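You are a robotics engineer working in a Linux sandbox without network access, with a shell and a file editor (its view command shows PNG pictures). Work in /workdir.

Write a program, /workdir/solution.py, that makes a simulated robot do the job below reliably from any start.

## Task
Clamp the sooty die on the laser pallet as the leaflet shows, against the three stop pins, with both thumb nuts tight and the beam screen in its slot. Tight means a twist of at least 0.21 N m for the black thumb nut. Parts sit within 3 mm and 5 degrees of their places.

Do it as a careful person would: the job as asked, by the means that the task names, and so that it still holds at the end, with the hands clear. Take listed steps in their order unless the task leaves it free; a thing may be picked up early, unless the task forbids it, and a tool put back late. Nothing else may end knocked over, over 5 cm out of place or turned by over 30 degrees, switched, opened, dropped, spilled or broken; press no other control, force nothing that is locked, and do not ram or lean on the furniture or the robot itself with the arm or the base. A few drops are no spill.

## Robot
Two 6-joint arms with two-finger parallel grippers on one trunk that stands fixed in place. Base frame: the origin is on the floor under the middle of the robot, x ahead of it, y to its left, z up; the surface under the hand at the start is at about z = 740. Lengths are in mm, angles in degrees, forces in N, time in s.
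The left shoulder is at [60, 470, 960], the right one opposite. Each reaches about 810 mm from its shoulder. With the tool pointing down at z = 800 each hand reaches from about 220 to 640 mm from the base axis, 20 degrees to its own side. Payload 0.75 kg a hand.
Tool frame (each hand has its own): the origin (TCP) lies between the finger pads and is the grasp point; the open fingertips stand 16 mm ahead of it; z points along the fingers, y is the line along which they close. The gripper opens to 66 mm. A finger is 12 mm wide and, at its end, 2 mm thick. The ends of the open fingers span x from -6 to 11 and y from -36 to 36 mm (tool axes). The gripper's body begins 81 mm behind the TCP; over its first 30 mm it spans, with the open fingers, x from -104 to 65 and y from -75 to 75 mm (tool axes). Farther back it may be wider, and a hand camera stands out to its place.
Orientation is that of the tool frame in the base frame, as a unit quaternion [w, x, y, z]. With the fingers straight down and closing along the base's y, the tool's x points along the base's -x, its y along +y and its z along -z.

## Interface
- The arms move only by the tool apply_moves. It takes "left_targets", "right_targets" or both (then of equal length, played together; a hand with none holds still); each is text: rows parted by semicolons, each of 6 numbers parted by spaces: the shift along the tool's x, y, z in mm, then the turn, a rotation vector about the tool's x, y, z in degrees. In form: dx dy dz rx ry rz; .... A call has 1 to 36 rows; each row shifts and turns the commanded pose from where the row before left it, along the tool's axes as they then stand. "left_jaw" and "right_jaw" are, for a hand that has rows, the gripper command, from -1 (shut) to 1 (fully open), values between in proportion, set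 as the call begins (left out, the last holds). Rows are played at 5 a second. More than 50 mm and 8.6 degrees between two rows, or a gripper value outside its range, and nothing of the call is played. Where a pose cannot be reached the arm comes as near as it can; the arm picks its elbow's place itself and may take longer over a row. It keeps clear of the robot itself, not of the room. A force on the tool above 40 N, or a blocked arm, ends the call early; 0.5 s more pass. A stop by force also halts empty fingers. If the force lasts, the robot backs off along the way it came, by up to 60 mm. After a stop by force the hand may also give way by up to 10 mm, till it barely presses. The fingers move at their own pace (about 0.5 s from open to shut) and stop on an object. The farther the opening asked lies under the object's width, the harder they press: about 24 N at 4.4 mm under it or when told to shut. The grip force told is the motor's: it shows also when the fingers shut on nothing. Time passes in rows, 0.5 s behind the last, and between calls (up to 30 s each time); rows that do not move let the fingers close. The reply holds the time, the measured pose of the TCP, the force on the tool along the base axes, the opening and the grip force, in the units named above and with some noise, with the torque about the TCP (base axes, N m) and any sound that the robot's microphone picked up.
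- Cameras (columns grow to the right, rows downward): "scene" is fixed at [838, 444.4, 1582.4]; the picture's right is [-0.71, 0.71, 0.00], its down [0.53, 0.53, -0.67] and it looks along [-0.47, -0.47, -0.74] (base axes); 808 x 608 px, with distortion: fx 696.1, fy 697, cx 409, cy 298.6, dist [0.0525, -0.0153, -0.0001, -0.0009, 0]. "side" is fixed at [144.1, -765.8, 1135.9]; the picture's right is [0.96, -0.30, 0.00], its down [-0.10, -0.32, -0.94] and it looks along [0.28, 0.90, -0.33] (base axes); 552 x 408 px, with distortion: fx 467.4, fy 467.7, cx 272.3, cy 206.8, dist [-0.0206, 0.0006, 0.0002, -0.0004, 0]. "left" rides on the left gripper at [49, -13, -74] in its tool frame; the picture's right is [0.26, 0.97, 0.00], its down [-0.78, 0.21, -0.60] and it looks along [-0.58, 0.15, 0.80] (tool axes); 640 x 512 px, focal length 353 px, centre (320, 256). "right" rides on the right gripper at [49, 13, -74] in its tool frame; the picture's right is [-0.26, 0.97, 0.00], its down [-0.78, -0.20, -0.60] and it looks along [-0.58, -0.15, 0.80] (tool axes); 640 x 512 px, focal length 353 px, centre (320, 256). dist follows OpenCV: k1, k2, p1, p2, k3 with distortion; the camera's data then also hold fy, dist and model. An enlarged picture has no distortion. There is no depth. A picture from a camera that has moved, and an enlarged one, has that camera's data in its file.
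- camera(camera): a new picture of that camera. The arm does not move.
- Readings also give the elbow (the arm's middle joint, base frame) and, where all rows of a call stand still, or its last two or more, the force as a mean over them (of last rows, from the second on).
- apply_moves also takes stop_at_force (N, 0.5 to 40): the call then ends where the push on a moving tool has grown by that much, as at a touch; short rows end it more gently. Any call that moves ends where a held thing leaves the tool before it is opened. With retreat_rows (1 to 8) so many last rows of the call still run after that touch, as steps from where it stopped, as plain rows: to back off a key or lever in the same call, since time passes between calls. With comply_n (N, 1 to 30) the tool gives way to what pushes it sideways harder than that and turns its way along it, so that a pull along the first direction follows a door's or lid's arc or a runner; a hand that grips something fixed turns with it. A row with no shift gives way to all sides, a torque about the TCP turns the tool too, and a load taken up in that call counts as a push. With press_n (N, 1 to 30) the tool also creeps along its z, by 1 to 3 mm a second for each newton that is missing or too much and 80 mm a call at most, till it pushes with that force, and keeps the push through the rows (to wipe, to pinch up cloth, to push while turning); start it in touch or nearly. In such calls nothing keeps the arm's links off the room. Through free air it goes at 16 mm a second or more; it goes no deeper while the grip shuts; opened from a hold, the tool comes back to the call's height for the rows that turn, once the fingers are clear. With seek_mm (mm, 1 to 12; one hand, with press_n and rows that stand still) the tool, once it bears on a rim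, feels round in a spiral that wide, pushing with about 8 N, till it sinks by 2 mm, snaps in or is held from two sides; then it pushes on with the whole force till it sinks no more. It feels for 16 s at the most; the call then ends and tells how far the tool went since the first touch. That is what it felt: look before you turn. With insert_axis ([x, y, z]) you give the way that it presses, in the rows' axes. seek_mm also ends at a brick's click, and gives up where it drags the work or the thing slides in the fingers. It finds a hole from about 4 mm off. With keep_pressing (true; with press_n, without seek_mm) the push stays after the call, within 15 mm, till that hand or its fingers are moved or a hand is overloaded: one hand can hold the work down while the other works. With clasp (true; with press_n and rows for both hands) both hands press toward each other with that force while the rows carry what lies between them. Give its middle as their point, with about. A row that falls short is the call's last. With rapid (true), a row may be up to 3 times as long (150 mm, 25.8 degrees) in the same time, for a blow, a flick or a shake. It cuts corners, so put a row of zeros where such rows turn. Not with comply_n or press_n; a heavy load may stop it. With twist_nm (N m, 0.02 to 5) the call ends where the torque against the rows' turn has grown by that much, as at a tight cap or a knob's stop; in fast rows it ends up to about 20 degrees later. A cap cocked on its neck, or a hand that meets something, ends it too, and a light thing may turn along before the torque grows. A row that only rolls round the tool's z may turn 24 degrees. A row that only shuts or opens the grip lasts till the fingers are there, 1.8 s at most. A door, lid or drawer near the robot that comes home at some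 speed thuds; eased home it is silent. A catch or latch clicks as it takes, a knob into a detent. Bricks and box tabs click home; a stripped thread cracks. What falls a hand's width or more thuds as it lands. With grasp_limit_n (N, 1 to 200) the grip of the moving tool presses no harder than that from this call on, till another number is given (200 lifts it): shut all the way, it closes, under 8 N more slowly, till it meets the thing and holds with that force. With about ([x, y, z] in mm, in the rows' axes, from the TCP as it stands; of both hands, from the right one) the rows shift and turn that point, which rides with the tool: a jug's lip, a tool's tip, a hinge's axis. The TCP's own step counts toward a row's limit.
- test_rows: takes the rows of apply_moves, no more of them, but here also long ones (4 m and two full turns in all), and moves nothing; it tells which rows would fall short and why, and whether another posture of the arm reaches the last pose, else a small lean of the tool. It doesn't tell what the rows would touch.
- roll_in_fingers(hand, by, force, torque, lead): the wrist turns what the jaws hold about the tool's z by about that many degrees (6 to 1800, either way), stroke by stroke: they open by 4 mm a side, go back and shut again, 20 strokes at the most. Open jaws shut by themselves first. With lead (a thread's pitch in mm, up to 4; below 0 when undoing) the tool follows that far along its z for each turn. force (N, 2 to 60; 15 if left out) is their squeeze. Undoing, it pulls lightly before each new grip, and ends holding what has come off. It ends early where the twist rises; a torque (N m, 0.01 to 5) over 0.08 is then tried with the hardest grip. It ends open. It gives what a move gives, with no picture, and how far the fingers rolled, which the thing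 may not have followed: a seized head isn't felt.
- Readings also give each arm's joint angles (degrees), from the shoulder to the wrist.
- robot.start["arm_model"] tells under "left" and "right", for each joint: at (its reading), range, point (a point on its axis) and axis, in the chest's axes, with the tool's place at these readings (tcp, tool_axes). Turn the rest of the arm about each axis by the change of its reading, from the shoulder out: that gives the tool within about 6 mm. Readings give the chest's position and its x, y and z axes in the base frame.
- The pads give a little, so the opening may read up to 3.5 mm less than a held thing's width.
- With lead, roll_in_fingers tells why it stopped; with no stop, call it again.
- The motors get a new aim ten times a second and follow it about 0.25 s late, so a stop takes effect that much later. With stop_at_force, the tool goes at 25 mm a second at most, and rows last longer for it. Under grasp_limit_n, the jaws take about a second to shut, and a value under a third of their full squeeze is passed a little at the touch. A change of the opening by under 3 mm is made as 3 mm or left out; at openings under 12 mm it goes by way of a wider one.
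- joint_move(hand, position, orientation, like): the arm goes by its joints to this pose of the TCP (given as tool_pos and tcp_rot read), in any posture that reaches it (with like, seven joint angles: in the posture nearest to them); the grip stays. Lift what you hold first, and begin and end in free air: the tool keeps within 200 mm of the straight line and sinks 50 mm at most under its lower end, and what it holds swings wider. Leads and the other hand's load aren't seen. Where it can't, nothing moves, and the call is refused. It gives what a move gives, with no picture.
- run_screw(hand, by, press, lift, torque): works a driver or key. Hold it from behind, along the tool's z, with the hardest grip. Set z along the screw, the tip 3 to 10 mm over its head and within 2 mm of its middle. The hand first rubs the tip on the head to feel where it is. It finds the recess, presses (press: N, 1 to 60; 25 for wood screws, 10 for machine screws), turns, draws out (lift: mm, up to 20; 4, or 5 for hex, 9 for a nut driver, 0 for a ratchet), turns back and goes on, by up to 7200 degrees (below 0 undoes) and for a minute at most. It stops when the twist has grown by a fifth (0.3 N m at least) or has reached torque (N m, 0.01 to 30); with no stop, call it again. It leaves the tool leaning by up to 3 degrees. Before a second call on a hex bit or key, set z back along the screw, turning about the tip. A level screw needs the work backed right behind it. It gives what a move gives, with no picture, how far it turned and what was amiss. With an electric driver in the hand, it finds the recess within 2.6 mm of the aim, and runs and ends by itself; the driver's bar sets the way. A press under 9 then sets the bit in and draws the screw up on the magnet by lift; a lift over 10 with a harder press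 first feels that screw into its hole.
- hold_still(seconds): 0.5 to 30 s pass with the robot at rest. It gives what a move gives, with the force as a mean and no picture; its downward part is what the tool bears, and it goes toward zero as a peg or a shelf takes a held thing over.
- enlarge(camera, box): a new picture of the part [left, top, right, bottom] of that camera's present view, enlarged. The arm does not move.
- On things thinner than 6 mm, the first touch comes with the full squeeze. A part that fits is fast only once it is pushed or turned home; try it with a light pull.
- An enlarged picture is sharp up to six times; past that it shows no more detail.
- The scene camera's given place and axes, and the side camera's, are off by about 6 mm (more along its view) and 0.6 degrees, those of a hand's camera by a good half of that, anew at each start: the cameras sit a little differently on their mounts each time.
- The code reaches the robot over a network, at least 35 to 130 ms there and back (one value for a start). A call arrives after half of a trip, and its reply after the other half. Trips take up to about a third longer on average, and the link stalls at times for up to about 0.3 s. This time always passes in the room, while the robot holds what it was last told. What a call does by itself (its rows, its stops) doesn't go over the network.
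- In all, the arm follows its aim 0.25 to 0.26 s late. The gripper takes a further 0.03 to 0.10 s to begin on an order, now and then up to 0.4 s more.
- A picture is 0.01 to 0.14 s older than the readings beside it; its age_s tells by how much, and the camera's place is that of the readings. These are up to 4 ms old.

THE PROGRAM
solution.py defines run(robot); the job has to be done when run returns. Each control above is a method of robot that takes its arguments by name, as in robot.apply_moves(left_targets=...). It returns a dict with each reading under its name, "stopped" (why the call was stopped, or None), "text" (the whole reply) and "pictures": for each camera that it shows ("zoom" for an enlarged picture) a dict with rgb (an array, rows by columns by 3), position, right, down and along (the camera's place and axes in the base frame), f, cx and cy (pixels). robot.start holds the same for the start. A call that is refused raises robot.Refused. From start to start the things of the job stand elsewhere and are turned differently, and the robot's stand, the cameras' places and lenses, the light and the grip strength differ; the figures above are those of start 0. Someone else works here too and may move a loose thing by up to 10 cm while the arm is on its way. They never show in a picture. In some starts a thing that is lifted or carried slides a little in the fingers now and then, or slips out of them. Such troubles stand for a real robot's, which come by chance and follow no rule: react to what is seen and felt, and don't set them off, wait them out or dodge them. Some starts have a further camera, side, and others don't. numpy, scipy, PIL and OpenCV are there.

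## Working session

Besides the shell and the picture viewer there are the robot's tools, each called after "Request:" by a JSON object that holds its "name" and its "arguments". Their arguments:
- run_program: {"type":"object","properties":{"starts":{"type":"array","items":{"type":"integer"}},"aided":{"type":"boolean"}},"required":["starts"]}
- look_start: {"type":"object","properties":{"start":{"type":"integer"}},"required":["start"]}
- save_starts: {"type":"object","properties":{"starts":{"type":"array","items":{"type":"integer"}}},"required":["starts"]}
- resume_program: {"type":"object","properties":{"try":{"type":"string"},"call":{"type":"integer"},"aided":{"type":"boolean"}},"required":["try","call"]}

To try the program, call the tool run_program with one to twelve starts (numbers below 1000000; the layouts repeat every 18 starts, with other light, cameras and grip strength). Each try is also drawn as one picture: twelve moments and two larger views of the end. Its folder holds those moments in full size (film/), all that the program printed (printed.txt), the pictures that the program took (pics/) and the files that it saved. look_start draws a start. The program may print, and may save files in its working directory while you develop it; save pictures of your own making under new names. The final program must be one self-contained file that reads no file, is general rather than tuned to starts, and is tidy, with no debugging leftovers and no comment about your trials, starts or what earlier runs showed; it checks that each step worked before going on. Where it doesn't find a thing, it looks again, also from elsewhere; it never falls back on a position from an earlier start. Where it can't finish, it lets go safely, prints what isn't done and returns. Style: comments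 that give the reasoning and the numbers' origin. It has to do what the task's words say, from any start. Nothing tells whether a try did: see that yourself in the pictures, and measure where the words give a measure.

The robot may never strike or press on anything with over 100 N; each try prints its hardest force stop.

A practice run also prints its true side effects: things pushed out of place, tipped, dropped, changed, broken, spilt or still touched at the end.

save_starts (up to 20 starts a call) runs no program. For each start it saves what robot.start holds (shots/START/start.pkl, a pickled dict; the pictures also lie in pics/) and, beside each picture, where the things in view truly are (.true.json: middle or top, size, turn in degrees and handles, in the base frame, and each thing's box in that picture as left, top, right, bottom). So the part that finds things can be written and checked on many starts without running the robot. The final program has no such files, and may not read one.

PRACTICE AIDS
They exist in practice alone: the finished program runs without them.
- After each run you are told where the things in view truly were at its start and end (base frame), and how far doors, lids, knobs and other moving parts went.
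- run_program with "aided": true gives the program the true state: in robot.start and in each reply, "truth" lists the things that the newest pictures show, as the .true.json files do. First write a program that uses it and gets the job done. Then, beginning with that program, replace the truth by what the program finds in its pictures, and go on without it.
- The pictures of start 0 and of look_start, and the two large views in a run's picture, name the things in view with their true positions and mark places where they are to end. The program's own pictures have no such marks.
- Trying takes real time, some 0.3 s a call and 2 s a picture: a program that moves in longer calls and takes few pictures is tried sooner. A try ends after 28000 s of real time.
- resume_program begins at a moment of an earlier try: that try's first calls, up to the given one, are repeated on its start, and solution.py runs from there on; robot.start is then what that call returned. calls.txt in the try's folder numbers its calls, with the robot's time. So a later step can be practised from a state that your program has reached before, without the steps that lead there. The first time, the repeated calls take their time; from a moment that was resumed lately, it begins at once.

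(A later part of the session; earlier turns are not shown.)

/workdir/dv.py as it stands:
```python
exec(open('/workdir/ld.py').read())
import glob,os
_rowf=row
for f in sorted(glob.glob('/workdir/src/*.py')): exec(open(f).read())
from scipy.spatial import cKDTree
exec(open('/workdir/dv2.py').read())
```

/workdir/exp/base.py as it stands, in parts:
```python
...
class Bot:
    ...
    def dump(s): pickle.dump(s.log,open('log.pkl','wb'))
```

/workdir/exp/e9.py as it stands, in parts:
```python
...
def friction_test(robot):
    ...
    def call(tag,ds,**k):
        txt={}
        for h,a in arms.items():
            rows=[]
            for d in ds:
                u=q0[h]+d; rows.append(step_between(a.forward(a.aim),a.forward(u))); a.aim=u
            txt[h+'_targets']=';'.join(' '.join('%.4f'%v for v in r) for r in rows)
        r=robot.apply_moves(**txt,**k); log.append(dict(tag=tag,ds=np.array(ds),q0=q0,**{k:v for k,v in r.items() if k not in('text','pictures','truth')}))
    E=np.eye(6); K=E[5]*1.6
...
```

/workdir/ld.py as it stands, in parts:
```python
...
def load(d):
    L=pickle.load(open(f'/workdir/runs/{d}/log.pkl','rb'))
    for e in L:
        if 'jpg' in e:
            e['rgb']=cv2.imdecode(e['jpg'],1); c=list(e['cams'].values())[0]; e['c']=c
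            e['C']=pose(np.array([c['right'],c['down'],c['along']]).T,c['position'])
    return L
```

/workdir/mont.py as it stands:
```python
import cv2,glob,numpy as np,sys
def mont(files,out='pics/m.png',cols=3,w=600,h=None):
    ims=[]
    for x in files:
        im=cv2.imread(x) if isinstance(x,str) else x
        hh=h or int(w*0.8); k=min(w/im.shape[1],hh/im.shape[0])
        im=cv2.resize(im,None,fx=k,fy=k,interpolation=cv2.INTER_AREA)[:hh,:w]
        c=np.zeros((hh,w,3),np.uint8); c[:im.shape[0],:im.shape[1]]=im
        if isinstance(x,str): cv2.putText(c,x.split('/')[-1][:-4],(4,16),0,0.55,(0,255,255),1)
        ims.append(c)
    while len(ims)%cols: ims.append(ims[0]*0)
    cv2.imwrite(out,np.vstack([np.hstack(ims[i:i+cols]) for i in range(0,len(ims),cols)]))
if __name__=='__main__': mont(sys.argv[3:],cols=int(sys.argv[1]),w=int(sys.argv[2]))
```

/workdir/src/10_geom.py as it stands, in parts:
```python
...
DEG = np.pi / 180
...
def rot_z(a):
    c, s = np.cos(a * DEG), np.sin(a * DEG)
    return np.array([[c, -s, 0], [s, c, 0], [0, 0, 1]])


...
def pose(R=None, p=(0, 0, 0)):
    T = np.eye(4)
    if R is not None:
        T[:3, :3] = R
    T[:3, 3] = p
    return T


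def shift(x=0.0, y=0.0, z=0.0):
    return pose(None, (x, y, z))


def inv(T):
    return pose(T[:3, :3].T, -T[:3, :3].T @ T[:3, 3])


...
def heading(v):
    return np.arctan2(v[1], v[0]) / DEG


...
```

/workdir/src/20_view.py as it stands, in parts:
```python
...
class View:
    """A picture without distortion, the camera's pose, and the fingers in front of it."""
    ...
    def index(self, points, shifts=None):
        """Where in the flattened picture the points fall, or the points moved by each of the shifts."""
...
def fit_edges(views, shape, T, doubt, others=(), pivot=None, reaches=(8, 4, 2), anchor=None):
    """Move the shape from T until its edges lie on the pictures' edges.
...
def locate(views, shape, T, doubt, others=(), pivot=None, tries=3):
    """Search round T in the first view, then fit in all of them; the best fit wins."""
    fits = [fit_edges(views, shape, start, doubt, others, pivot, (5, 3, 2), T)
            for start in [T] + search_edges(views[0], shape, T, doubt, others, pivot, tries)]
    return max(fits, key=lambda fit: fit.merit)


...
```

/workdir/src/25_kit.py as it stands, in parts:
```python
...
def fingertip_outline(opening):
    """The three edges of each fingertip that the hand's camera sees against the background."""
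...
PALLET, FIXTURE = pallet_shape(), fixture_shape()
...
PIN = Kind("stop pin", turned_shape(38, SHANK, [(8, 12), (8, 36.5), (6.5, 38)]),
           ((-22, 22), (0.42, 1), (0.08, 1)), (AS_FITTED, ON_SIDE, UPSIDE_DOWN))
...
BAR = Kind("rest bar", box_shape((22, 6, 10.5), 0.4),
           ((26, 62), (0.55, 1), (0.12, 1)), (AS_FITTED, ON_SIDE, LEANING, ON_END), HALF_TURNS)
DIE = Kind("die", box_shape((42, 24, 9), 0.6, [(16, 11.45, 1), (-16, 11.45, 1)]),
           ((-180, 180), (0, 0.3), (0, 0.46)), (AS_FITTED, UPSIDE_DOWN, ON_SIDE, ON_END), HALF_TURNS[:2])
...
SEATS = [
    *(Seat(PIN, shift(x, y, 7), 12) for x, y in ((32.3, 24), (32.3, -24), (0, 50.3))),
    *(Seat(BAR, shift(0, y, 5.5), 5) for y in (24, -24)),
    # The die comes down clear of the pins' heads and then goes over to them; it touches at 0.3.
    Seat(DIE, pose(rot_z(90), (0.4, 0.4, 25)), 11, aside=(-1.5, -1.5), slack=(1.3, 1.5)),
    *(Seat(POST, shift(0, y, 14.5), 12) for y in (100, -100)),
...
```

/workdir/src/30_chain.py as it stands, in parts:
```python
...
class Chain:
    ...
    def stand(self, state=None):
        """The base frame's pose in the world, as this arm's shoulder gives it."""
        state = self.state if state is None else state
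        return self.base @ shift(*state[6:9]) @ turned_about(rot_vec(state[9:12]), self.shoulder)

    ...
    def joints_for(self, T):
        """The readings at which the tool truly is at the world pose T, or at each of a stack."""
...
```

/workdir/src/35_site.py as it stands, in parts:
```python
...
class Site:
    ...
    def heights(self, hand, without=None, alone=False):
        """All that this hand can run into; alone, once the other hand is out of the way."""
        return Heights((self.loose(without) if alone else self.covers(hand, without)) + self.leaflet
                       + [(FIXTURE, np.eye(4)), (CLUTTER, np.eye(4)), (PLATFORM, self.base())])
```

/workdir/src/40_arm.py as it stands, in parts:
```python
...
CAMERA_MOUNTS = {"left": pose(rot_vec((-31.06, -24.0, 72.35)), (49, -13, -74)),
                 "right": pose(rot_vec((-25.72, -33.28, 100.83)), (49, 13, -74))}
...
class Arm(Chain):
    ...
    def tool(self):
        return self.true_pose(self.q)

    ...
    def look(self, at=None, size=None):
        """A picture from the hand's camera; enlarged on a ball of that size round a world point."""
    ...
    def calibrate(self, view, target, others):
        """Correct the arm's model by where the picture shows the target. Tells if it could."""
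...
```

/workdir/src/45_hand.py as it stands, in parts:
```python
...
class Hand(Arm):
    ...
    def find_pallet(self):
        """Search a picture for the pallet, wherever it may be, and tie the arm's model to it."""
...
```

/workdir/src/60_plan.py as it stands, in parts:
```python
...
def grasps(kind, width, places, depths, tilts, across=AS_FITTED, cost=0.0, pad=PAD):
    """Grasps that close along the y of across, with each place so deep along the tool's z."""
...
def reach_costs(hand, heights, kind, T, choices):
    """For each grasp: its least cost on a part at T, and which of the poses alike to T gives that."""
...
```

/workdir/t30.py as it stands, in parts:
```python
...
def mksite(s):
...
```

```bash
cd /workdir && python mont.py 3 500 runs/014_start5/s0{38,39,40,42,53,57}_rest_bar.jpg && cat > t44.py <<'EOF'
exec(open('t30.py').read().split("if __name__")[0])
def G(q): return 8.1*np.sin((q[...,1]+11.2)*DEG)+5.4*np.sin((q[...,1]+q[...,2])*DEG)+1.7*np.sin((q[...,1]+q[...,2]+q[...,4])*DEG)
seat=SEATS[5]
ch=grasps(DIE,48,[(0,0,0)],(11,),(-10,0,10,20,30,40,50))
for s in range(18):
    site,P=mksite(s); die=[p for p in site.parts if p.kind is DIE][0]
    for k,p in enumerate([p for p in site.parts if p.kind is PIN]): p.pose=SEATS[k].pose
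    for k,p in enumerate([p for p in site.parts if p.kind is BAR]): p.pose=SEATS[3+k].pose
    print(s,P[:2],die.pose[:3,3],heading(die.pose[:3,0]).round())
    for h in site.hands:
        H=site.heights(h,die,True)
        for nm,T in(('pick',die.pose),('seat',seat.pose)):
            c,PP=reach_costs(h,H,DIE,T,ch)
            if np.isfinite(c).any(): print('   ',h.side[0],nm,' '.join('%4.1f/%4.1f'%(G(h.joints_for(A@g.tool)),x) if np.isfinite(x) else '    -    ' for x,A,g in zip(c,PP,ch)))
EOF
python t44.py
```

```text
0 [424.  30.] [ -25.   -184.    -11.18] 73.0
    l seat 12.2/ 0.1 12.6/ 0.0 12.3/ 0.1 11.9/ 0.4 11.5/ 3.0 11.1/ 7.1     -    
    r pick 10.8/ 0.6 10.4/ 0.1  9.9/ 0.6  9.5/ 1.2  9.0/ 4.1  8.3/ 4.7     -    
    r seat     -         -         -     13.0/ 0.4 12.6/ 3.0 12.1/ 4.6     -    
1 [474.  80.] [ -28.   -180.    -11.18] 149.0
    l pick     -         -         -         -         -     13.7/ 3.1     -    
    l seat 12.2/ 0.1 12.5/ 0.0 12.3/ 0.1 11.9/ 0.4 11.6/ 3.0 11.2/ 7.1     -    
    r pick 11.7/ 0.6 11.9/ 0.1 12.0/ 0.6 11.6/ 1.2 11.5/ 1.9 11.3/ 2.7     -    
    r seat     -         -         -         -         -     13.8/ 8.4     -    
2 [474. -20.] [ -35.   -249.    -11.18] 20.0
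    l seat     -         -         -         -     13.1/ 3.0 12.8/ 7.1     -    
    r pick 10.1/ 0.6  9.6/ 0.1  9.1/ 0.6  8.6/ 2.4     -         -         -    
    r seat 13.1/ 1.9     -         -     12.9/ 0.4 12.5/ 3.0 12.1/ 4.6     -    
3 [424.  80.] [ -30.   -228.    -11.18] -90.0
    l seat 11.3/ 0.1 11.7/ 0.0 12.1/ 0.1 11.1/ 0.4 10.7/ 3.0 10.2/ 7.1     -    
    r pick  9.9/ 0.6 10.2/ 0.1 10.6/ 0.6 11.0/ 1.2     -      8.7/12.7  8.2/13.6
    r seat     -         -         -         -     13.5/ 3.3 13.1/ 4.6     -    
4 [474.  80.] [ -30.   -228.    -11.18] -90.0
    l seat 12.2/ 0.1 12.5/ 0.0 12.3/ 0.1 11.9/ 0.4 11.6/ 3.0 11.2/ 7.1     -    
    r pick 10.8/ 0.6 11.1/ 0.1 11.4/ 0.6 11.8/ 1.2     -      9.7/12.7  9.3/13.6
    r seat     -         -         -         -         -     13.8/ 8.4     -    
5 [424.  80.] [ -30.   -228.    -11.18] -90.0
    l seat 11.3/ 0.1 11.7/ 0.0 12.1/ 0.1 11.1/ 0.4 10.7/ 3.0 10.2/ 7.1     -    
    r pick  9.9/ 0.6 10.2/ 0.1 10.6/ 0.6 11.0/ 1.2     -      8.7/12.7  8.2/13.6
    r seat     -         -         -         -     13.5/ 3.3 13.1/ 4.6     -    
6 [474.  80.] [   1.   -293.    -11.18] 82.0
    l seat 12.2/ 0.1 12.5/ 0.0 12.3/ 0.1 11.9/ 0.4 11.6/ 3.0 11.2/ 7.1     -    
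    r pick     -         -         -     10.2/ 1.7  9.8/ 3.9  9.4/12.7  9.0/13.6
    r seat     -         -         -         -         -     13.8/ 8.4     -    
7 [474.  30.] [ -30.   -228.    -11.18] -90.0
    l seat 13.0/ 0.4     -     13.1/ 1.4 12.7/ 0.4 12.3/ 3.0 11.9/ 7.1     -    
    r pick 10.1/ 0.6 10.4/ 0.1 10.7/ 0.6 11.0/ 1.2     -     11.6/12.7  8.8/13.6
    r seat     -         -         -         -     13.3/ 3.1 12.9/ 4.6     -    
8 [424. 130.] [ -30.   -228.    -11.18] -90.0
    l pick     -         -         -         -         -     13.0/12.7     -    
    l seat 10.5/ 0.1 10.9/ 0.0 11.3/ 0.1 11.7/ 0.4  9.9/ 3.0  9.5/ 7.1     -    
    r pick 10.7/ 0.6 11.0/ 0.1 11.4/ 0.6 11.8/ 1.2     -      9.5/12.7  8.9/13.6
9 [424.  30.] [ -32.   -304.    -11.18] -88.0
    l seat 12.2/ 0.1 12.6/ 0.0 12.3/ 0.1 11.9/ 0.4 11.5/ 3.0 11.1/ 7.1     -    
    r pick  8.3/ 0.6  8.5/ 0.1  8.8/ 0.6  9.0/ 1.2  7.7/ 1.9  7.4/ 2.7  7.2/ 5.6
    r seat     -         -         -     13.0/ 0.4 12.6/ 3.0 12.1/ 4.6     -    
10 [474.  80.] [ -56.   -180.    -11.18] 90.0
    l pick     -         -         -         -     13.8/ 9.4 13.4/ 4.7     -    
    l seat 12.2/ 0.1 12.5/ 0.0 12.3/ 0.1 11.9/ 0.4 11.6/ 3.0 11.2/ 7.1     -    
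    r pick 11.9/ 0.6 11.5/ 0.1 11.1/ 0.6 10.8/ 1.2 10.3/ 1.9  9.9/ 5.2     -    
    r seat     -         -         -         -         -     13.8/ 8.4     -    
11 [474.  30.] [ -39.   -304.    -11.18] 92.0
    l seat 13.0/ 0.4     -     13.1/ 1.4 12.7/ 0.4 12.3/ 3.0 11.9/ 7.1     -    
    r pick  9.7/ 0.6  9.4/ 0.1  9.2/ 0.6  8.9/ 1.2  8.7/ 1.9  8.4/ 2.7  8.1/ 5.6
    r seat     -         -         -         -     13.3/ 3.1 12.9/ 4.6     -    
12 [524.  30.] [ -28.   -279.    -11.18] 146.0
    l seat     -         -         -         -     13.2/ 3.1 12.9/ 7.1     -    
    r pick 10.6/ 0.6 10.8/ 0.1 11.1/ 0.6 10.4/ 1.2 10.1/ 1.9  9.8/ 2.7     -    
13 [424.  80.] [ -30.   -228.    -11.18] -90.0
    l seat 11.3/ 0.1 11.7/ 0.0 12.1/ 0.1 11.1/ 0.4 10.7/ 3.0 10.2/ 7.1     -    
    r pick  9.9/ 0.6 10.2/ 0.1 10.6/ 0.6 11.0/ 1.2     -      8.7/12.7  8.2/13.6
    r seat     -         -         -         -     13.5/ 3.3 13.1/ 4.6     -    
14 [424. 130.] [ -30.   -228.    -11.18] -90.0
    l pick     -         -         -         -         -     13.0/12.7     -    
    l seat 10.5/ 0.1 10.9/ 0.0 11.3/ 0.1 11.7/ 0.4  9.9/ 3.0  9.5/ 7.1     -    
    r pick 10.7/ 0.6 11.0/ 0.1 11.4/ 0.6 11.8/ 1.2     -      9.5/12.7  8.9/13.6
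15 [524.  80.] [ -48.   -216.    -11.18] 102.0
    l seat 13.1/ 1.3     -         -     12.8/ 0.4 12.5/ 3.0 12.2/ 7.1     -    
    r pick 12.2/ 0.6 11.9/ 0.1 11.7/ 0.6 11.4/ 1.2 12.5/ 5.4     -         -    
16 [474.  80.] [ -30.   -228.    -11.18] -90.0
    l seat 12.2/ 0.1 12.5/ 0.0 12.3/ 0.1 11.9/ 0.4 11.6/ 3.0 11.2/ 7.1     -    
    r pick 10.8/ 0.6 11.1/ 0.1 11.4/ 0.6 11.8/ 1.2     -      9.7/12.7  9.3/13.6
    r seat     -         -         -         -         -     13.8/ 8.4     -    
17 [424. -70.] [ -10.   -183.    -11.18] 119.0
    l seat     -         -         -         -     13.3/ 3.0 12.9/ 7.1     -    
    r pick     -         -         -      9.2/ 1.2  9.3/ 3.9  9.3/ 4.7     -    
    r seat 11.5/ 0.1 12.0/ 0.0 11.6/ 0.1 11.2/ 0.4 10.8/ 3.0 10.4/ 4.6     -    
```

View /workdir/pics/m.png

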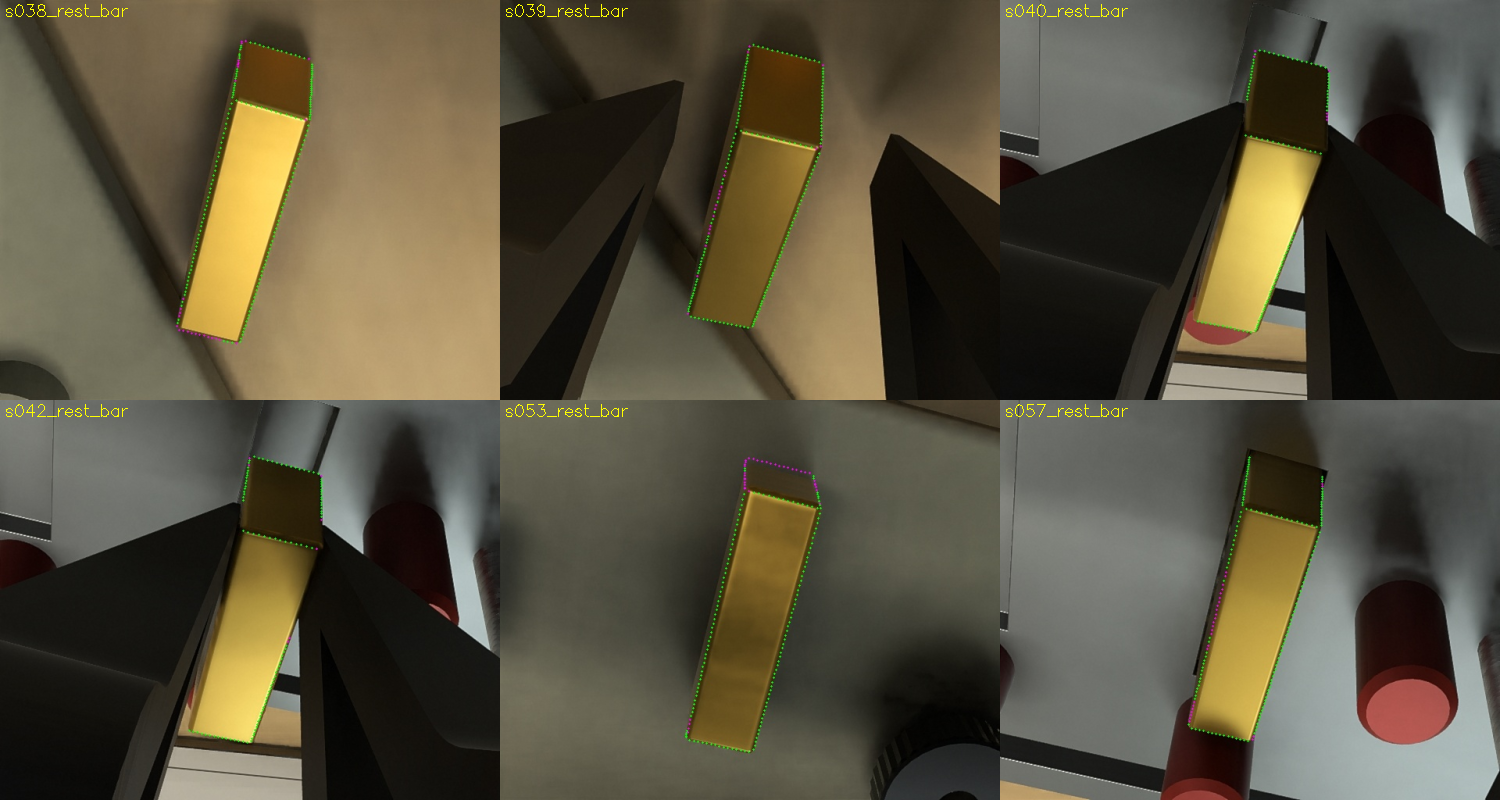

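```bash
cd /workdir && ls runs/014_start5/pics | wc -l; ls runs/014_start5/pics | head -12; ls runs/014_start5/pics | tail -4; cat runs/014_start5/pics/007_zoom.json 2>/dev/null; grep -c . runs/014_start5/calls.txt; grep -c -E "camera|enlarge" runs/014_start5/calls.txt; head -40 runs/014_start5/notes.txt | cut -c1-160; cat ld.py
```

```text
366
000_left.json
000_left.png
000_right.json
000_right.png
000_scene.json
000_scene.png
000_side.json
000_side.png
009_zoom.json
009_zoom.png
011_left.json
011_left.png
785_zoom.json
785_zoom.png
786_zoom.json
786_zoom.png
732
179
   19    2 fingers left 0.97 144 [-6.44 -1.04  5.48]
   26    6 pallet left 0.83 694 [-45.31  53.94  -5.93   2.33   1.18   3.13]
   35    8 calibrate left 0.88 927 [ 0.79 -1.52 -0.82  0.06  0.06 -0.32] [2.43 2.32 2.16 0.47 0.5  0.55]
   41    8 calibrate left 0.88 880 [ 3.02  1.14 -0.79  0.45 -0.22 -0.07] [2.   1.99 0.87 0.49 0.47 0.16]
   49    9 calibrate left 0.87 943 [-1.58  1.16  2.79  0.21  0.79  0.23] [1.5  2.31 2.56 0.33 0.49 0.24]
   56   10 calibrate left 0.94 875 [ 1.09 -0.63  0.38 -0.27 -0.04  0.08] [1.35 1.31 1.22 0.32 0.19 0.17]
   66   11 fingers right 0.97 144 [-1.72  1.21 -3.4 ]
   73   15 pallet right 0.91 888 [-18.38  11.13   5.71   3.93   4.56  -2.63]
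   79   16 calibrate right 0.89 979 [ 0.29  0.04  0.39  0.25 -0.08 -0.18] [2.26 2.25 2.13 0.49 0.53 0.53]
   87   17 calibrate right 0.94 1047 [ 0.97  0.24  0.59 -0.25 -0.57  0.03] [2.06 2.17 1.   0.48 0.49 0.15]
   96   17 calibrate right 0.92 987 [-0.74  1.32  0.17  0.36  0.06 -0.06] [1.52 1.4  0.59 0.27 0.25 0.14]
  104   19 calibrate right 0.93 982 [-0.17  1.3   1.57  0.56 -0.14 -0.17] [2.01 1.33 1.9  0.39 0.16 0.19]
  108   21 leaflet [ 152.1  -126.64  -29.04    0.      0.14    9.2 ]
  123   22 calibrate left 0.89 938 [ 0.    0.71  0.51 -0.03  0.06  0.07] [0.73 0.88 0.72 0.15 0.15 0.11]
  123   22 LOOK left (-130, 50) ['thumb nut']
  123   22 snap 1 wide
  126   23 candidate thumb nut 0.75 0.83 484 [-95.15  36.1  -11.99] [0. 0. 1.]
  126   23 snap 2 cand
  128   24 candidate thumb nut 0.67 0.76 428 [-147.1   114.07  -12.01] [0. 0. 1.]
  128   24 snap 3 cand
  134   24 calibrate left 0.91 885 [-0.88  1.16  0.5  -0.08 -0.06  0.05] [0.89 0.9  0.76 0.16 0.16 0.11]
  134   24 LOOK left (-90, 190) ['stop pin', 'rest bar', 'heel post']
  134   24 snap 4 wide
  137   26 candidate stop pin 0.61 0.96 345 [-11.51 311.01  -1.46] [-0. -0.  1.]
  137   26 snap 5 cand
  140   27 candidate stop pin 0.52 0.95 261 [ 55.95 167.62  -1.49] [-0.01  0.    1.  ]
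  140   27 snap 6 cand
  142   27 candidate stop pin 0.52 0.00 0 [ 75.97 162.22 -12.  ] [ 0.95 -0.31  0.  ]
  143   27 candidate stop pin 0.51 0.00 0 [ 71.05 163.74 -12.  ] [ 0.95 -0.31  0.  ]
  152   31 candidate heel post 0.69 0.95 459 [-45.69 351.08  -5.94] [0. 0. 1.]
  152   31 snap 7 cand
  153   31 candidate heel post 0.53 0.87 392 [ 16.17 297.07   6.41] [-0.  0.  1.]
  153   32 snap 8 cand
  158   32 calibrate left 0.90 368 [-0.35  0.26 -1.63 -0.19  0.22 -0.05] [0.77 0.65 0.61 0.23 0.17 0.12]
  158   32 LOOK left (-50, 330) ['stop pin', 'rest bar']
  158   32 snap 9 wide
  161   34 candidate rest bar 0.58 0.80 191 [ 98.2  254.74 -22.32] [-0.   -0.02  1.  ]
  161   34 snap 10 cand
  163   34 candidate rest bar 0.57 0.80 230 [ 46.25 347.25 -22.79] [-0.03  0.01  1.  ]
  163   34 snap 11 cand
exec(open('/workdir/exp/base.py').read())
from mont import mont
np.set_printoptions(precision=2,suppress=True,linewidth=200)
def load(d):
    L=pickle.load(open(f'/workdir/runs/{d}/log.pkl','rb'))
    for e in L:
        if 'jpg' in e:
            e['rgb']=cv2.imdecode(e['jpg'],1); c=list(e['cams'].values())[0]; e['c']=c
            e['C']=pose(np.array([c['right'],c['down'],c['along']]).T,c['position'])
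    return L
```

```bash
cd /workdir && cat > t45.py <<'EOF'
exec(open('t30.py').read().split("if __name__")[0])
out=[]
for run in ('014_start0','014_start5'):
    site,P=mksite(0); site.parts=[]; H={h.side:h for h in site.hands}
    for h in site.hands: h.base=shift(-470,-40,-772)
    pics=[p[:-4] for p in sorted(glob.glob('runs/%s/pics/*.png'%run),key=lambda p:int(os.path.basename(p).split('_')[0])) if '/000_' not in p]
    k=0; held=False; side=None
    for l in open('runs/%s/notes.txt'%run):
        w=l.split()
        if len(w)<3: continue
        if w[2]=='shut': held=True; op=float(w[3])
        if w[2]=='down': held='down'
        if w[2]=='PLACED': held=False
        if w[2] not in('fingers','pallet','calibrate','candidate','measure'): continue
        if w[3] in H: side=w[3]
        h=H[side]; c=json.load(open(pics[k]+'.json')); c['rgb']=cv2.imread(pics[k]+'.png')[:,:,::-1].copy(); nm=pics[k]; k+=1
        class R:
            def camera(s,camera): return {'pictures':{side:c}}
        h.robot=R(); h.opening=op if held is True else 66
        if w[2]=='fingers':
            v=View(c); v.camera=CAMERA_MOUNTS[side]; best=locate([v],fingertip_outline(36),np.eye(4),(4,4,5,.3,.3,.3),pivot=v.camera); h.mount=inv(best.pose)@v.camera; print(best.share,best.pose[:3,3])
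            if side=='right': h.base=H['left'].stand()
        elif w[2]=='pallet': print(h.find_pallet())
        elif w[2]=='calibrate':
            v=h.look(); h.calibrate(v,FIXTURE,[])
        elif w[2]=='measure' and w[3]=='rest':
            nums=[float(x) for x in re.findall(r'-?\d+\.?\d*',l[l.index('['):])]; p=np.array(nums[6:9])
            h.opening=op if held and p[2]>10 or held and p[2]>0 and p[0]<-100 else 66
            v=h.look(); tool=h.tool
            fits=[fit_edges([v],BAR.shape,pose(rot_z(heading(tool[:3,0])+a),p),(2,2,2,3,3,5),[(FIXTURE,np.eye(4))]) for a in(-4,0,4)]
            f=max(fits,key=lambda f:f.merit); print(nm,w[5],w[6],p,h.opening,f.share,f.count,f.pose[:3,3])
            out.append(dict(nm=nm,c=c,camera=v.camera,fingers=[T for _,T in v.fingers],T=f.pose,op=h.opening,tool=tool))
pickle.dump(out,open('bars.pkl','wb'))
EOF
time python t45.py
```

```text
0.9932885906040269 [ 2.08 -0.1  -5.15]
True
0.9664429530201343 [ 0.56 -0.71 -1.61]
True
runs/014_start0/pics/197_zoom 0.95 178 [ 31.23 306.39 -11.88] 66 0.9625668449197861 180 [ 31.31 306.39 -11.98]
runs/014_start0/pics/201_zoom 0.84 165 [ 31.38 306.26 -11.33] 66 0.835 167 [ 31.55 306.27 -11.43]
runs/014_start0/pics/209_zoom 0.94 106 [ 0.41 22.52 31.59] 11.3 0.8761061946902655 99 [-0.07 22.42 32.43]
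runs/014_start0/pics/229_zoom 0.87 168 [-0.28 23.87  5.75] 66 0.865 173 [-0.28 23.88  5.8 ]
runs/014_start0/pics/232_zoom 0.97 143 [-69.49 359.8  -23.48] 66 0.9539473684210527 145 [-69.85 359.52 -24.05]
runs/014_start0/pics/235_zoom 0.93 236 [-69.64 359.12 -21.45] 66 0.93359375 239 [-69.46 359.23 -21.32]
runs/014_start0/pics/245_zoom 0.91 89 [  1.3  -23.56  28.57] 11.3 0.9191919191919192 91 [  1.38 -23.59  28.4 ]
runs/014_start0/pics/249_zoom 0.94 94 [  0.85 -23.21  29.16] 11.3 0.95 95 [  0.91 -23.22  29.15]
runs/014_start0/pics/265_zoom 0.93 143 [  0.03 -24.39   2.47] 66 0.9802631578947368 149 [ -0.12 -24.53   2.06]
runs/014_start0/pics/269_zoom 0.92 146 [ -0.08 -23.97   2.61] 66 0.9254658385093167 149 [  0.02 -23.99   2.84]
runs/014_start0/pics/272_zoom 0.72 122 [  0.14 -23.96   4.34] 66 0.8157894736842105 124 [  0.45 -23.89   4.96]
runs/014_start0/pics/279_zoom 0.84 110 [ -0.39 -23.9   28.03] 11.3 0.9019607843137255 92 [ -0.18 -23.98  28.2 ]
runs/014_start0/pics/299_zoom 0.89 144 [ -0.54 -24.49   3.04] 66 0.9182389937106918 146 [ -0.58 -24.61   2.79]
runs/014_start0/pics/304_zoom 0.96 139 [  3.86 -22.97   1.59] 66 0.7797619047619048 131 [  3.98 -22.96   1.55]
runs/014_start0/pics/309_zoom 0.93 150 [ -0.8  -23.72   1.96] 66 0.9470198675496688 143 [ -0.86 -23.67   2.  ]
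runs/014_start0/pics/315_zoom 0.87 145 [  3.79 -24.18   3.45] 66 0.8363636363636363 138 [  3.34 -24.4    4.54]
runs/014_start0/pics/319_zoom 0.80 134 [ -1.91 -25.82   1.66] 66 0.9433962264150944 150 [ -1.66 -25.64   1.8 ]
runs/014_start0/pics/324_zoom 0.96 153 [  0.71 -23.82   8.67] 66 0.9192546583850931 148 [  0.56 -23.85   8.96]
runs/014_start0/pics/327_zoom 0.91 188 [  0.33 -23.81   8.99] 66 0.9043062200956937 189 [  0.3  -23.83   9.12]
runs/014_start0/pics/330_zoom 0.82 165 [  2.55 -24.32   7.09] 66 0.7236180904522613 144 [  1.65 -24.3    6.79]
runs/014_start0/pics/338_zoom 0.94 129 [ -1.55 -22.79  28.72] 11.3 0.9428571428571428 132 [ -1.54 -22.77  28.78]
runs/014_start0/pics/348_zoom 0.92 137 [ -1.98 -24.8   24.04] 11.3 0.9347826086956522 129 [ -1.57 -25.06  23.28]
runs/014_start0/pics/367_zoom 0.95 173 [ -0.16 -23.82   6.1 ] 66 0.9395604395604396 171 [ -0.2  -23.8    6.21]
0.972972972972973 [-6.44 -1.04  5.48]
True
0.9664429530201343 [-1.72  1.21 -3.4 ]
True
runs/014_start5/pics/262_zoom 0.88 181 [ 96.41 254.93 -22.14] 66 0.8341463414634146 171 [ 96.31 254.64 -23.01]
runs/014_start5/pics/265_zoom 0.91 188 [ 96.29 254.66 -22.37] 66 0.9082125603864735 188 [ 96.24 254.73 -22.37]
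runs/014_start5/pics/273_zoom 0.94 106 [-1.02 24.46 24.71] 11.3 0.9145299145299145 107 [-1.06 24.47 24.79]
runs/014_start5/pics/282_zoom 0.91 113 [ 1.37 25.56 27.93] 11.3 0.9112903225806451 113 [ 1.01 26.01 28.19]
runs/014_start5/pics/297_zoom 0.94 106 [ 2.39 22.49 27.27] 11.3 0.8861788617886179 109 [ 2.04 22.59 28.01]
runs/014_start5/pics/300_zoom 0.92 104 [ 2.02 22.54 27.49] 11.3 0.9380530973451328 106 [ 2.07 22.69 27.69]
runs/014_start5/pics/313_zoom 0.88 99 [ 1.52 22.75 28.66] 11.3 0.8518518518518519 115 [ 1.37 22.81 29.39]
runs/014_start5/pics/318_zoom 0.86 108 [-1.67 21.48 27.87] 11.3 0.872 109 [-1.7  21.51 27.6 ]
runs/014_start5/pics/336_zoom 0.91 115 [-2.19 23.7  26.01] 11.3 0.8656716417910447 116 [-1.98 23.8  26.32]
runs/014_start5/pics/352_zoom 0.82 103 [-1.21 24.71 27.11] 11.3 0.8062015503875969 104 [-1.17 24.74 27.05]
runs/014_start5/pics/363_zoom 0.79 118 [-2.1  23.79 27.39] 11.3 0.7777777777777778 119 [-1.56 23.97 28.63]
runs/014_start5/pics/366_zoom 0.92 128 [-3.08 24.11 25.05] 11.3 0.8671328671328671 124 [-3.03 24.18 25.58]
runs/014_start5/pics/380_zoom 0.87 121 [-2.08 23.65 25.49] 11.3 0.7844311377245509 131 [-2.24 23.67 25.16]
runs/014_start5/pics/397_zoom 0.86 127 [-2.78 24.81 26.96] 11.3 0.7583892617449665 113 [-2.94 24.82 27.48]
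runs/014_start5/pics/402_zoom 0.85 98 [-122.93   -7.57    2.09] 11.3 0.7753623188405797 107 [-123.67   -7.97    2.87]
runs/014_start5/pics/414_zoom 0.64 152 [-123.01  -10.27   -8.93] 66 0.6986899563318777 160 [-122.68  -10.05   -9.44]
runs/014_start5/pics/417_zoom 0.84 173 [-122.67  -10.39   -9.09] 66 0.7925531914893617 149 [-121.72  -10.23  -10.51]
runs/014_start5/pics/421_zoom 0.87 188 [-122.29  -10.17   -9.57] 66 0.8872549019607843 181 [-122.4   -10.15   -9.44]
runs/014_start5/pics/430_zoom 0.93 114 [-0.43 25.19 27.86] 11.3 0.9262295081967213 113 [-0.44 25.23 27.88]
runs/014_start5/pics/448_zoom 0.86 154 [ 0.16 24.06  5.52] 66 0.8611111111111112 155 [ 0.16 24.1   5.53]
runs/014_start5/pics/452_zoom 0.91 235 [ 44.44 347.91 -22.37] 66 0.9186046511627907 237 [ 44.42 347.91 -22.39]
runs/014_start5/pics/458_zoom 0.85 200 [ 44.52 347.84 -21.78] 66 0.8949416342412452 230 [ 44.51 347.77 -21.62]
runs/014_start5/pics/464_zoom 0.97 155 [ -1.94 -21.62  26.83] 11.3 0.968944099378882 156 [ -1.9  -21.62  26.83]
runs/014_start5/pics/480_zoom 0.93 147 [  0.04 -23.9   24.5 ] 11.3 0.8963414634146342 147 [  0.06 -23.9   24.36]
runs/014_start5/pics/492_zoom 0.95 159 [  1.35 -22.17  24.46] 11.3 0.9425287356321839 164 [  1.5  -22.42  24.34]
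runs/014_start5/pics/502_zoom 0.82 143 [  3.24 -23.14  22.34] 11.3 0.679144385026738 127 [  4.01 -22.84  21.35]
runs/014_start5/pics/507_zoom 0.83 122 [ -1.79 -24.57  22.22] 11.3 0.8231292517006803 121 [ -1.73 -24.59  22.2 ]
runs/014_start5/pics/521_zoom 0.92 140 [  0.63 -23.68   5.52] 66 0.9215686274509803 141 [  0.77 -23.56   6.03]
real	1m37.708s
user	1m17.937s
sys	0m2.878s
```

```bash
cd /workdir && python mont.py 3 520 runs/014_start0/pics/{265,272,299,304,315,319}_zoom.png; ls runs/014_start0/*rest_bar.jpg | sed -n '9,17p'; cp pics/m.png pics/m1.png; python mont.py 3 520 $(ls runs/014_start0/*rest_bar.jpg | sed -n '9p;11p;13p;14p;16p;17p')
```

```text
runs/014_start0/s045_rest_bar.jpg
runs/014_start0/s046_rest_bar.jpg
runs/014_start0/s047_rest_bar.jpg
runs/014_start0/s048_rest_bar.jpg
runs/014_start0/s049_rest_bar.jpg
runs/014_start0/s050_rest_bar.jpg
runs/014_start0/s051_rest_bar.jpg
runs/014_start0/s052_rest_bar.jpg
runs/014_start0/s053_rest_bar.jpg
```

View /workdir/pics/m.png

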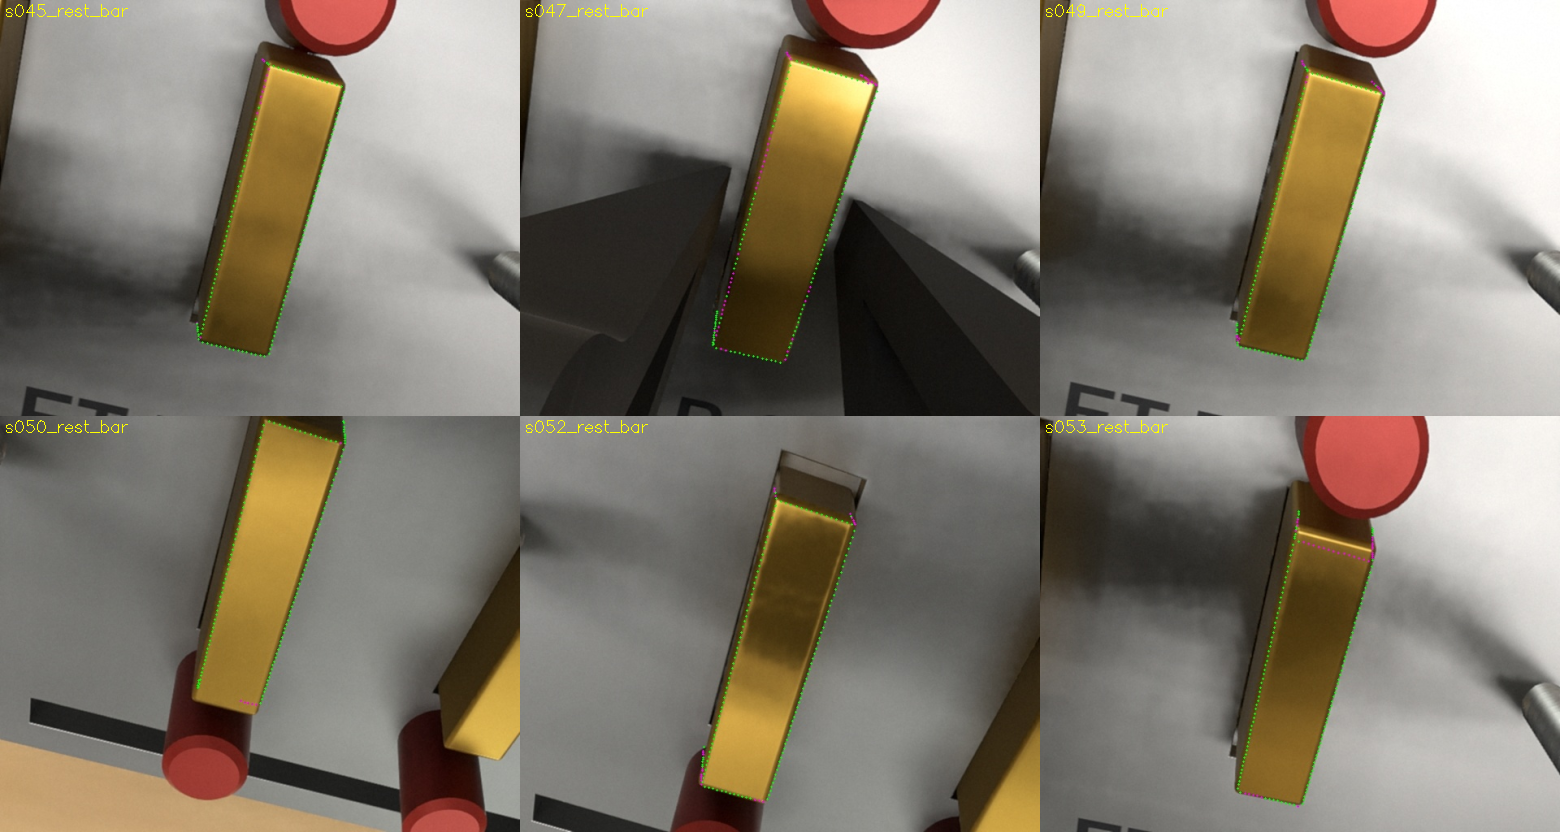

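```bash
cd /workdir && for r in 014_start0 014_start5; do grep -E "MOVE|down|settle" runs/$r/notes.txt | awk '{ if ($3=="MOVE") print $3,$4,$5,$6; else if ($3=="settle") last=$0; else { if (last!="") {sub(/^.*settle/,"  settle",last); print substr(last,1,36); last=""}; sub(/^.*down/,"    down"); sub(/\] \[.*/,"]"); print } }' | awk '/MOVE/{skip=($3=="rest")} !skip' ; done | head -150 | paste - - | column -t -s$'\t' | cut -c1-100
```

```text
bash: column: command not found
```

```bash
cd /workdir && cat > dn.py <<'EOF'
import sys,re
for r in sys.argv[1:]:
    out=''; n=0; last=''
    for l in open(r+'/notes.txt'):
        w=l.split()
        if len(w)<3: continue
        v=re.findall(r'-?\d+\.?\d*',l[l.index('['):]) if '[' in l else []
        if w[2]=='MOVE': print(out); out=' '.join(w[3:6])+':'; n=0
        elif w[2]=='settle': last='(%.1f,%.1f)'%(float(v[0]),float(v[1])); n+=1
        elif w[2]=='calibrate': n=0
        elif w[2]=='down':
            if last: out+='\n   S%d%s'%(n,last); last=''; n=0
            out+=' %.0f:%.1f,%.1f,%.1f'%(float(w[3]),float(v[0]),float(v[1]),float(v[2])-float(w[3]))
    print(out)
EOF
python dn.py runs/014_start0 runs/014_start5 | cut -c1-260 | grep -v -A0 "^$" | head -75
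```

```text
left stop pin:
   S6(1.8,-1.8) 13:-0.3,0.5,0.9 11:0.2,-0.2,1.0 9:0.3,-0.4,2.5 7:0.8,-0.7,2.7 4:0.7,-0.8,2.4 2:-0.2,-0.3,2.0 -0:0.3,-0.6,1.3 -2:0.7,-0.8,3.2 -4:0.8,-1.0,5.2
left stop pin:
   S3(-0.2,0.2) 13:0.5,-0.3,0.4 11:0.3,0.3,0.2 9:0.3,0.2,-1.7 7:0.4,-0.0,-1.0 4:1.4,-0.1,1.4 2:0.2,0.1,-0.4 -0:0.3,0.0,1.1 -2:1.4,-0.7,3.1 -4:1.5,-0.8,5.0
left stop pin:
   S1(0.1,0.1) 13:0.2,-0.1,1.1 11:0.6,-0.4,0.6 9:0.2,-0.7,1.3 7:0.0,-0.1,1.6 4:-0.2,-0.3,1.3 2:-0.2,-0.3,1.6 -0:0.1,-0.5,1.1 -2:0.2,-0.7,3.0 -4:0.6,-1.1,4.8
left rest bar:
   S6(0.2,-1.2) 6:-0.1,0.6,0.5 4:-0.5,0.6,0.2 2:0.1,-0.3,1.7 0:0.1,-0.7,2.4 -2:0.4,-0.6,1.4
left rest bar:
   S4(-0.3,0.1) 6:0.3,-0.1,0.6 4:0.2,0.3,-0.2 2:-0.7,0.1,-2.1 0:0.4,-0.4,0.1 -2:1.1,-0.3,1.9
left rest bar:
   S6(-0.8,0.7) 6:0.1,-0.4,0.6 4:-0.3,0.7,-0.0 2:-0.4,0.6,0.2 0:0.3,-0.1,0.7 -2:0.3,-0.1,1.5
left rest bar:
right rest bar:
left rest bar:
left rest bar:
right rest bar:
right rest bar:
   S1(0.4,-0.1) 6:-0.2,-1.2,-2.0 4:0.4,0.4,1.1 2:0.6,0.9,3.1 0:0.9,1.8,4.6 -2:1.3,1.9,6.6
   S5(0.0,-0.4) 6:-0.4,-0.0,0.5 4:-0.2,0.1,2.2 2:0.1,0.2,2.6 0:0.6,0.2,4.4 -2:0.4,0.1,3.3 -4:0.5,0.1,5.2
right die 1.22:
   S6(0.0,-0.1) 12:-1.2,-2.9,-1.2 10:-0.9,-2.5,0.8 8:-0.3,-1.9,0.6 6:-1.9,-1.5,0.2
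   S5(0.1,-0.9) 2:0.4,-0.8,-2.0 0:0.4,-0.7,0.1 -2:1.2,0.4,1.6
left die 0.00:
   S6(-0.1,0.7) 12:-0.7,-1.0,-1.0 10:-1.0,-1.0,0.4 8:-1.2,-1.2,0.3 6:-1.7,-0.6,-1.5
   S5(-0.5,0.6) 2:0.7,-0.7,1.9 0:1.6,-0.2,1.2 -2:1.4,-0.3,1.9 -4:1.6,-0.5,3.8
left heel post:
   S6(1.5,-1.0) 13:-0.1,-0.9,-0.5 11:-0.3,-0.4,-0.9 9:-0.1,-0.7,1.0 7:-0.3,-0.4,0.2 4:-0.4,-0.2,0.2 2:-0.2,-0.3,-0.3 -0:0.1,-0.6,1.3 -2:0.3,-0.6,3.2 -4:0.4,-0.6,5.2
left heel post:
   S6(1.9,-1.6) 13:0.7,-0.2,1.3 11:1.1,-0.7,2.8 9:0.5,0.2,2.0 7:-0.1,0.1,1.6 4:0.5,-0.3,2.1 2:-0.1,-0.2,1.0 -0:0.2,-0.6,0.8
left strap clamp:
   S1(0.3,-0.3) 30:0.3,-0.3,1.5 28:-0.2,0.0,0.9 26:-0.2,-0.2,2.6 24:0.1,-0.3,0.8 21:-0.1,-0.4,1.2 18:0.1,-0.5,0.9 14:0.3,-0.3,1.4 10:0.1,-0.6,1.6 7:0.0,-0.6,1.3 4:-0.3,-0.4,1.4 2:0.1,-0.6,1.3 -0:0.2,-0.7,1.5 -2:0.6,-0.8,3.0 -4:0.7,-0.8,5.0
right strap clamp:
   S6(0.2,0.1) 30:0.2,0.1,0.1 28:0.3,0.1,-1.4 26:0.0,-0.2,-3.3 24:-0.1,0.3,0.1 21:-0.1,-0.1,-0.8 18:0.1,0.1,-0.1 14:-0.1,-0.0,-1.3 10:-0.1,0.1,-0.8 7:-0.1,-0.1,-1.1 4:0.1,-0.0,-0.7 2:0.8,0.8,-0.2 -0:0.6,0.6,1.5 -2:0.9,0.6,3.0 -4:1.0,0.7,4.9
left thumb nut:
left thumb nut:
left thumb nut:
left thumb nut:
left thumb nut:
left thumb nut:
left thumb nut:
left thumb nut:
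left thumb nut:
left thumb nut:
left thumb nut:
left thumb nut:
left thumb nut:
left thumb nut:
left thumb nut:
left thumb nut:
left thumb nut:
   S2(0.6,-0.1) 1:0.1,0.7,-0.5 -1:0.4,0.3,1.2
--
left stop pin:
   S2(-0.1,0.1) 13:-0.2,0.3,0.9 11:-0.6,-0.1,2.4 9:0.7,-1.2,4.0 7:1.8,-1.5,5.9
   S6(-1.0,0.8) 13:0.1,0.0,1.2 11:0.9,-0.6,2.2 9:1.0,-0.8,4.3 7:1.1,-1.0,6.2
   S1(-0.4,-0.2) 13:0.3,-0.3,0.8 11:0.3,-0.2,2.1 9:0.2,-0.5,3.8 7:-0.5,-0.7,0.2 4:-1.1,-0.4,-0.8 2:-0.0,-0.6,1.0 -0:0.1,-0.5,2.6 -2:0.2,-0.7,4.5 -4:0.3,-0.8,6.5
   S1(0.2,-0.0) 13:-0.1,-0.2,0.5 11:-0.2,-1.3,2.3 9:-0.6,-1.4,3.8 7:-0.6,-1.1,1.0 4:-0.7,-0.8,1.4 2:-0.8,-1.5,1.1 -0:-0.7,-1.4,2.6 -2:-0.6,-1.3,4.0 -4:-0.4,-1.3,5.7
left stop pin:
   S6(1.0,1.2) 13:0.1,0.3,1.6 11:1.1,-0.1,2.7 9:2.0,0.1,3.9 7:1.7,-0.1,2.1 4:1.9,0.3,2.8 2:1.7,0.2,1.8 -0:1.8,0.5,2.9 -2:2.1,0.4,4.8 -4:2.3,0.2,5.6
left stop pin:
   S6(-0.7,0.9) 13:0.3,0.4,1.2 11:1.6,-1.7,2.1 9:0.7,-1.5,-0.1 7:0.6,-1.6,0.3 4:0.4,-1.5,0.7 2:0.4,-1.6,1.3 -0:1.2,-1.7,2.8 -2:1.2,-1.7,4.8 -4:1.4,-1.8,6.8
   S6(1.3,0.2) 13:0.2,-0.8,0.4 11:0.3,-0.9,2.4 9:0.3,-1.2,0.1 7:0.3,-1.3,0.1 4:0.3,-1.4,0.4 2:0.6,-1.4,0.7 -0:0.7,-1.4,2.6 -2:0.8,-1.4,4.1 -4:0.8,-1.5,5.9
left rest bar:
   S2(-0.2,0.0) 6:0.6,-1.4,2.1 4:0.8,-0.6,2.0 2:1.2,-1.1,3.8 0:1.3,-1.1,5.8
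   S5(-0.2,0.3) 6:-0.5,-0.0,0.2 4:0.1,-1.1,1.4 2:-0.1,-1.2,2.9 0:-0.2,-1.2,3.7 -2:-1.0,-1.8,3.8 -4:-0.9,-1.9,5.8
   S4(0.1,-0.2) 6:0.7,-1.0,0.1 4:0.9,-0.8,1.6 2:0.4,-0.7,2.1 0:0.7,-1.0,4.0 -2:0.8,-1.3,4.1 -4:1.2,-1.4,6.0
   S6(-0.5,1.7) 6:0.3,0.3,1.0 4:1.7,0.9,1.4 2:1.6,0.6,0.7 0:1.8,0.7,2.5 -2:1.9,0.7,4.4 -4:2.3,0.7,6.2
left rest bar:
   S6(0.3,0.8) 6:-0.1,0.2,0.6 4:0.4,-0.1,2.3 2:1.0,-0.1,3.9 0:2.0,0.1,1.8 -2:2.0,0.1,3.6 -4:2.2,-0.1,5.7
   S1(0.3,0.1) 6:0.6,0.1,0.6 4:0.7,0.3,1.6 2:1.2,0.1,2.3 0:1.4,0.0,2.9 -2:1.6,0.0,4.6 -4:1.8,-0.2,6.5
   S6(0.5,-0.3) 6:1.2,-0.8,1.2 4:1.4,-1.1,2.5 2:1.5,-1.2,4.5 0:2.2,-2.0,6.3
   S6(-0.8,-0.1) 6:0.6,-0.6,0.9 4:0.6,-0.6,2.8 2:1.0,-0.8,3.3 0:1.5,-0.7,3.6 -2:1.6,-0.8,4.6 -4:1.9,-0.8,6.5
left rest bar:
   S1(0.9,0.2) 1:1.0,0.2,0.6 -1:0.9,-0.4,2.6 -3:0.9,-0.3,4.6 -5:1.0,-0.7,6.5
```

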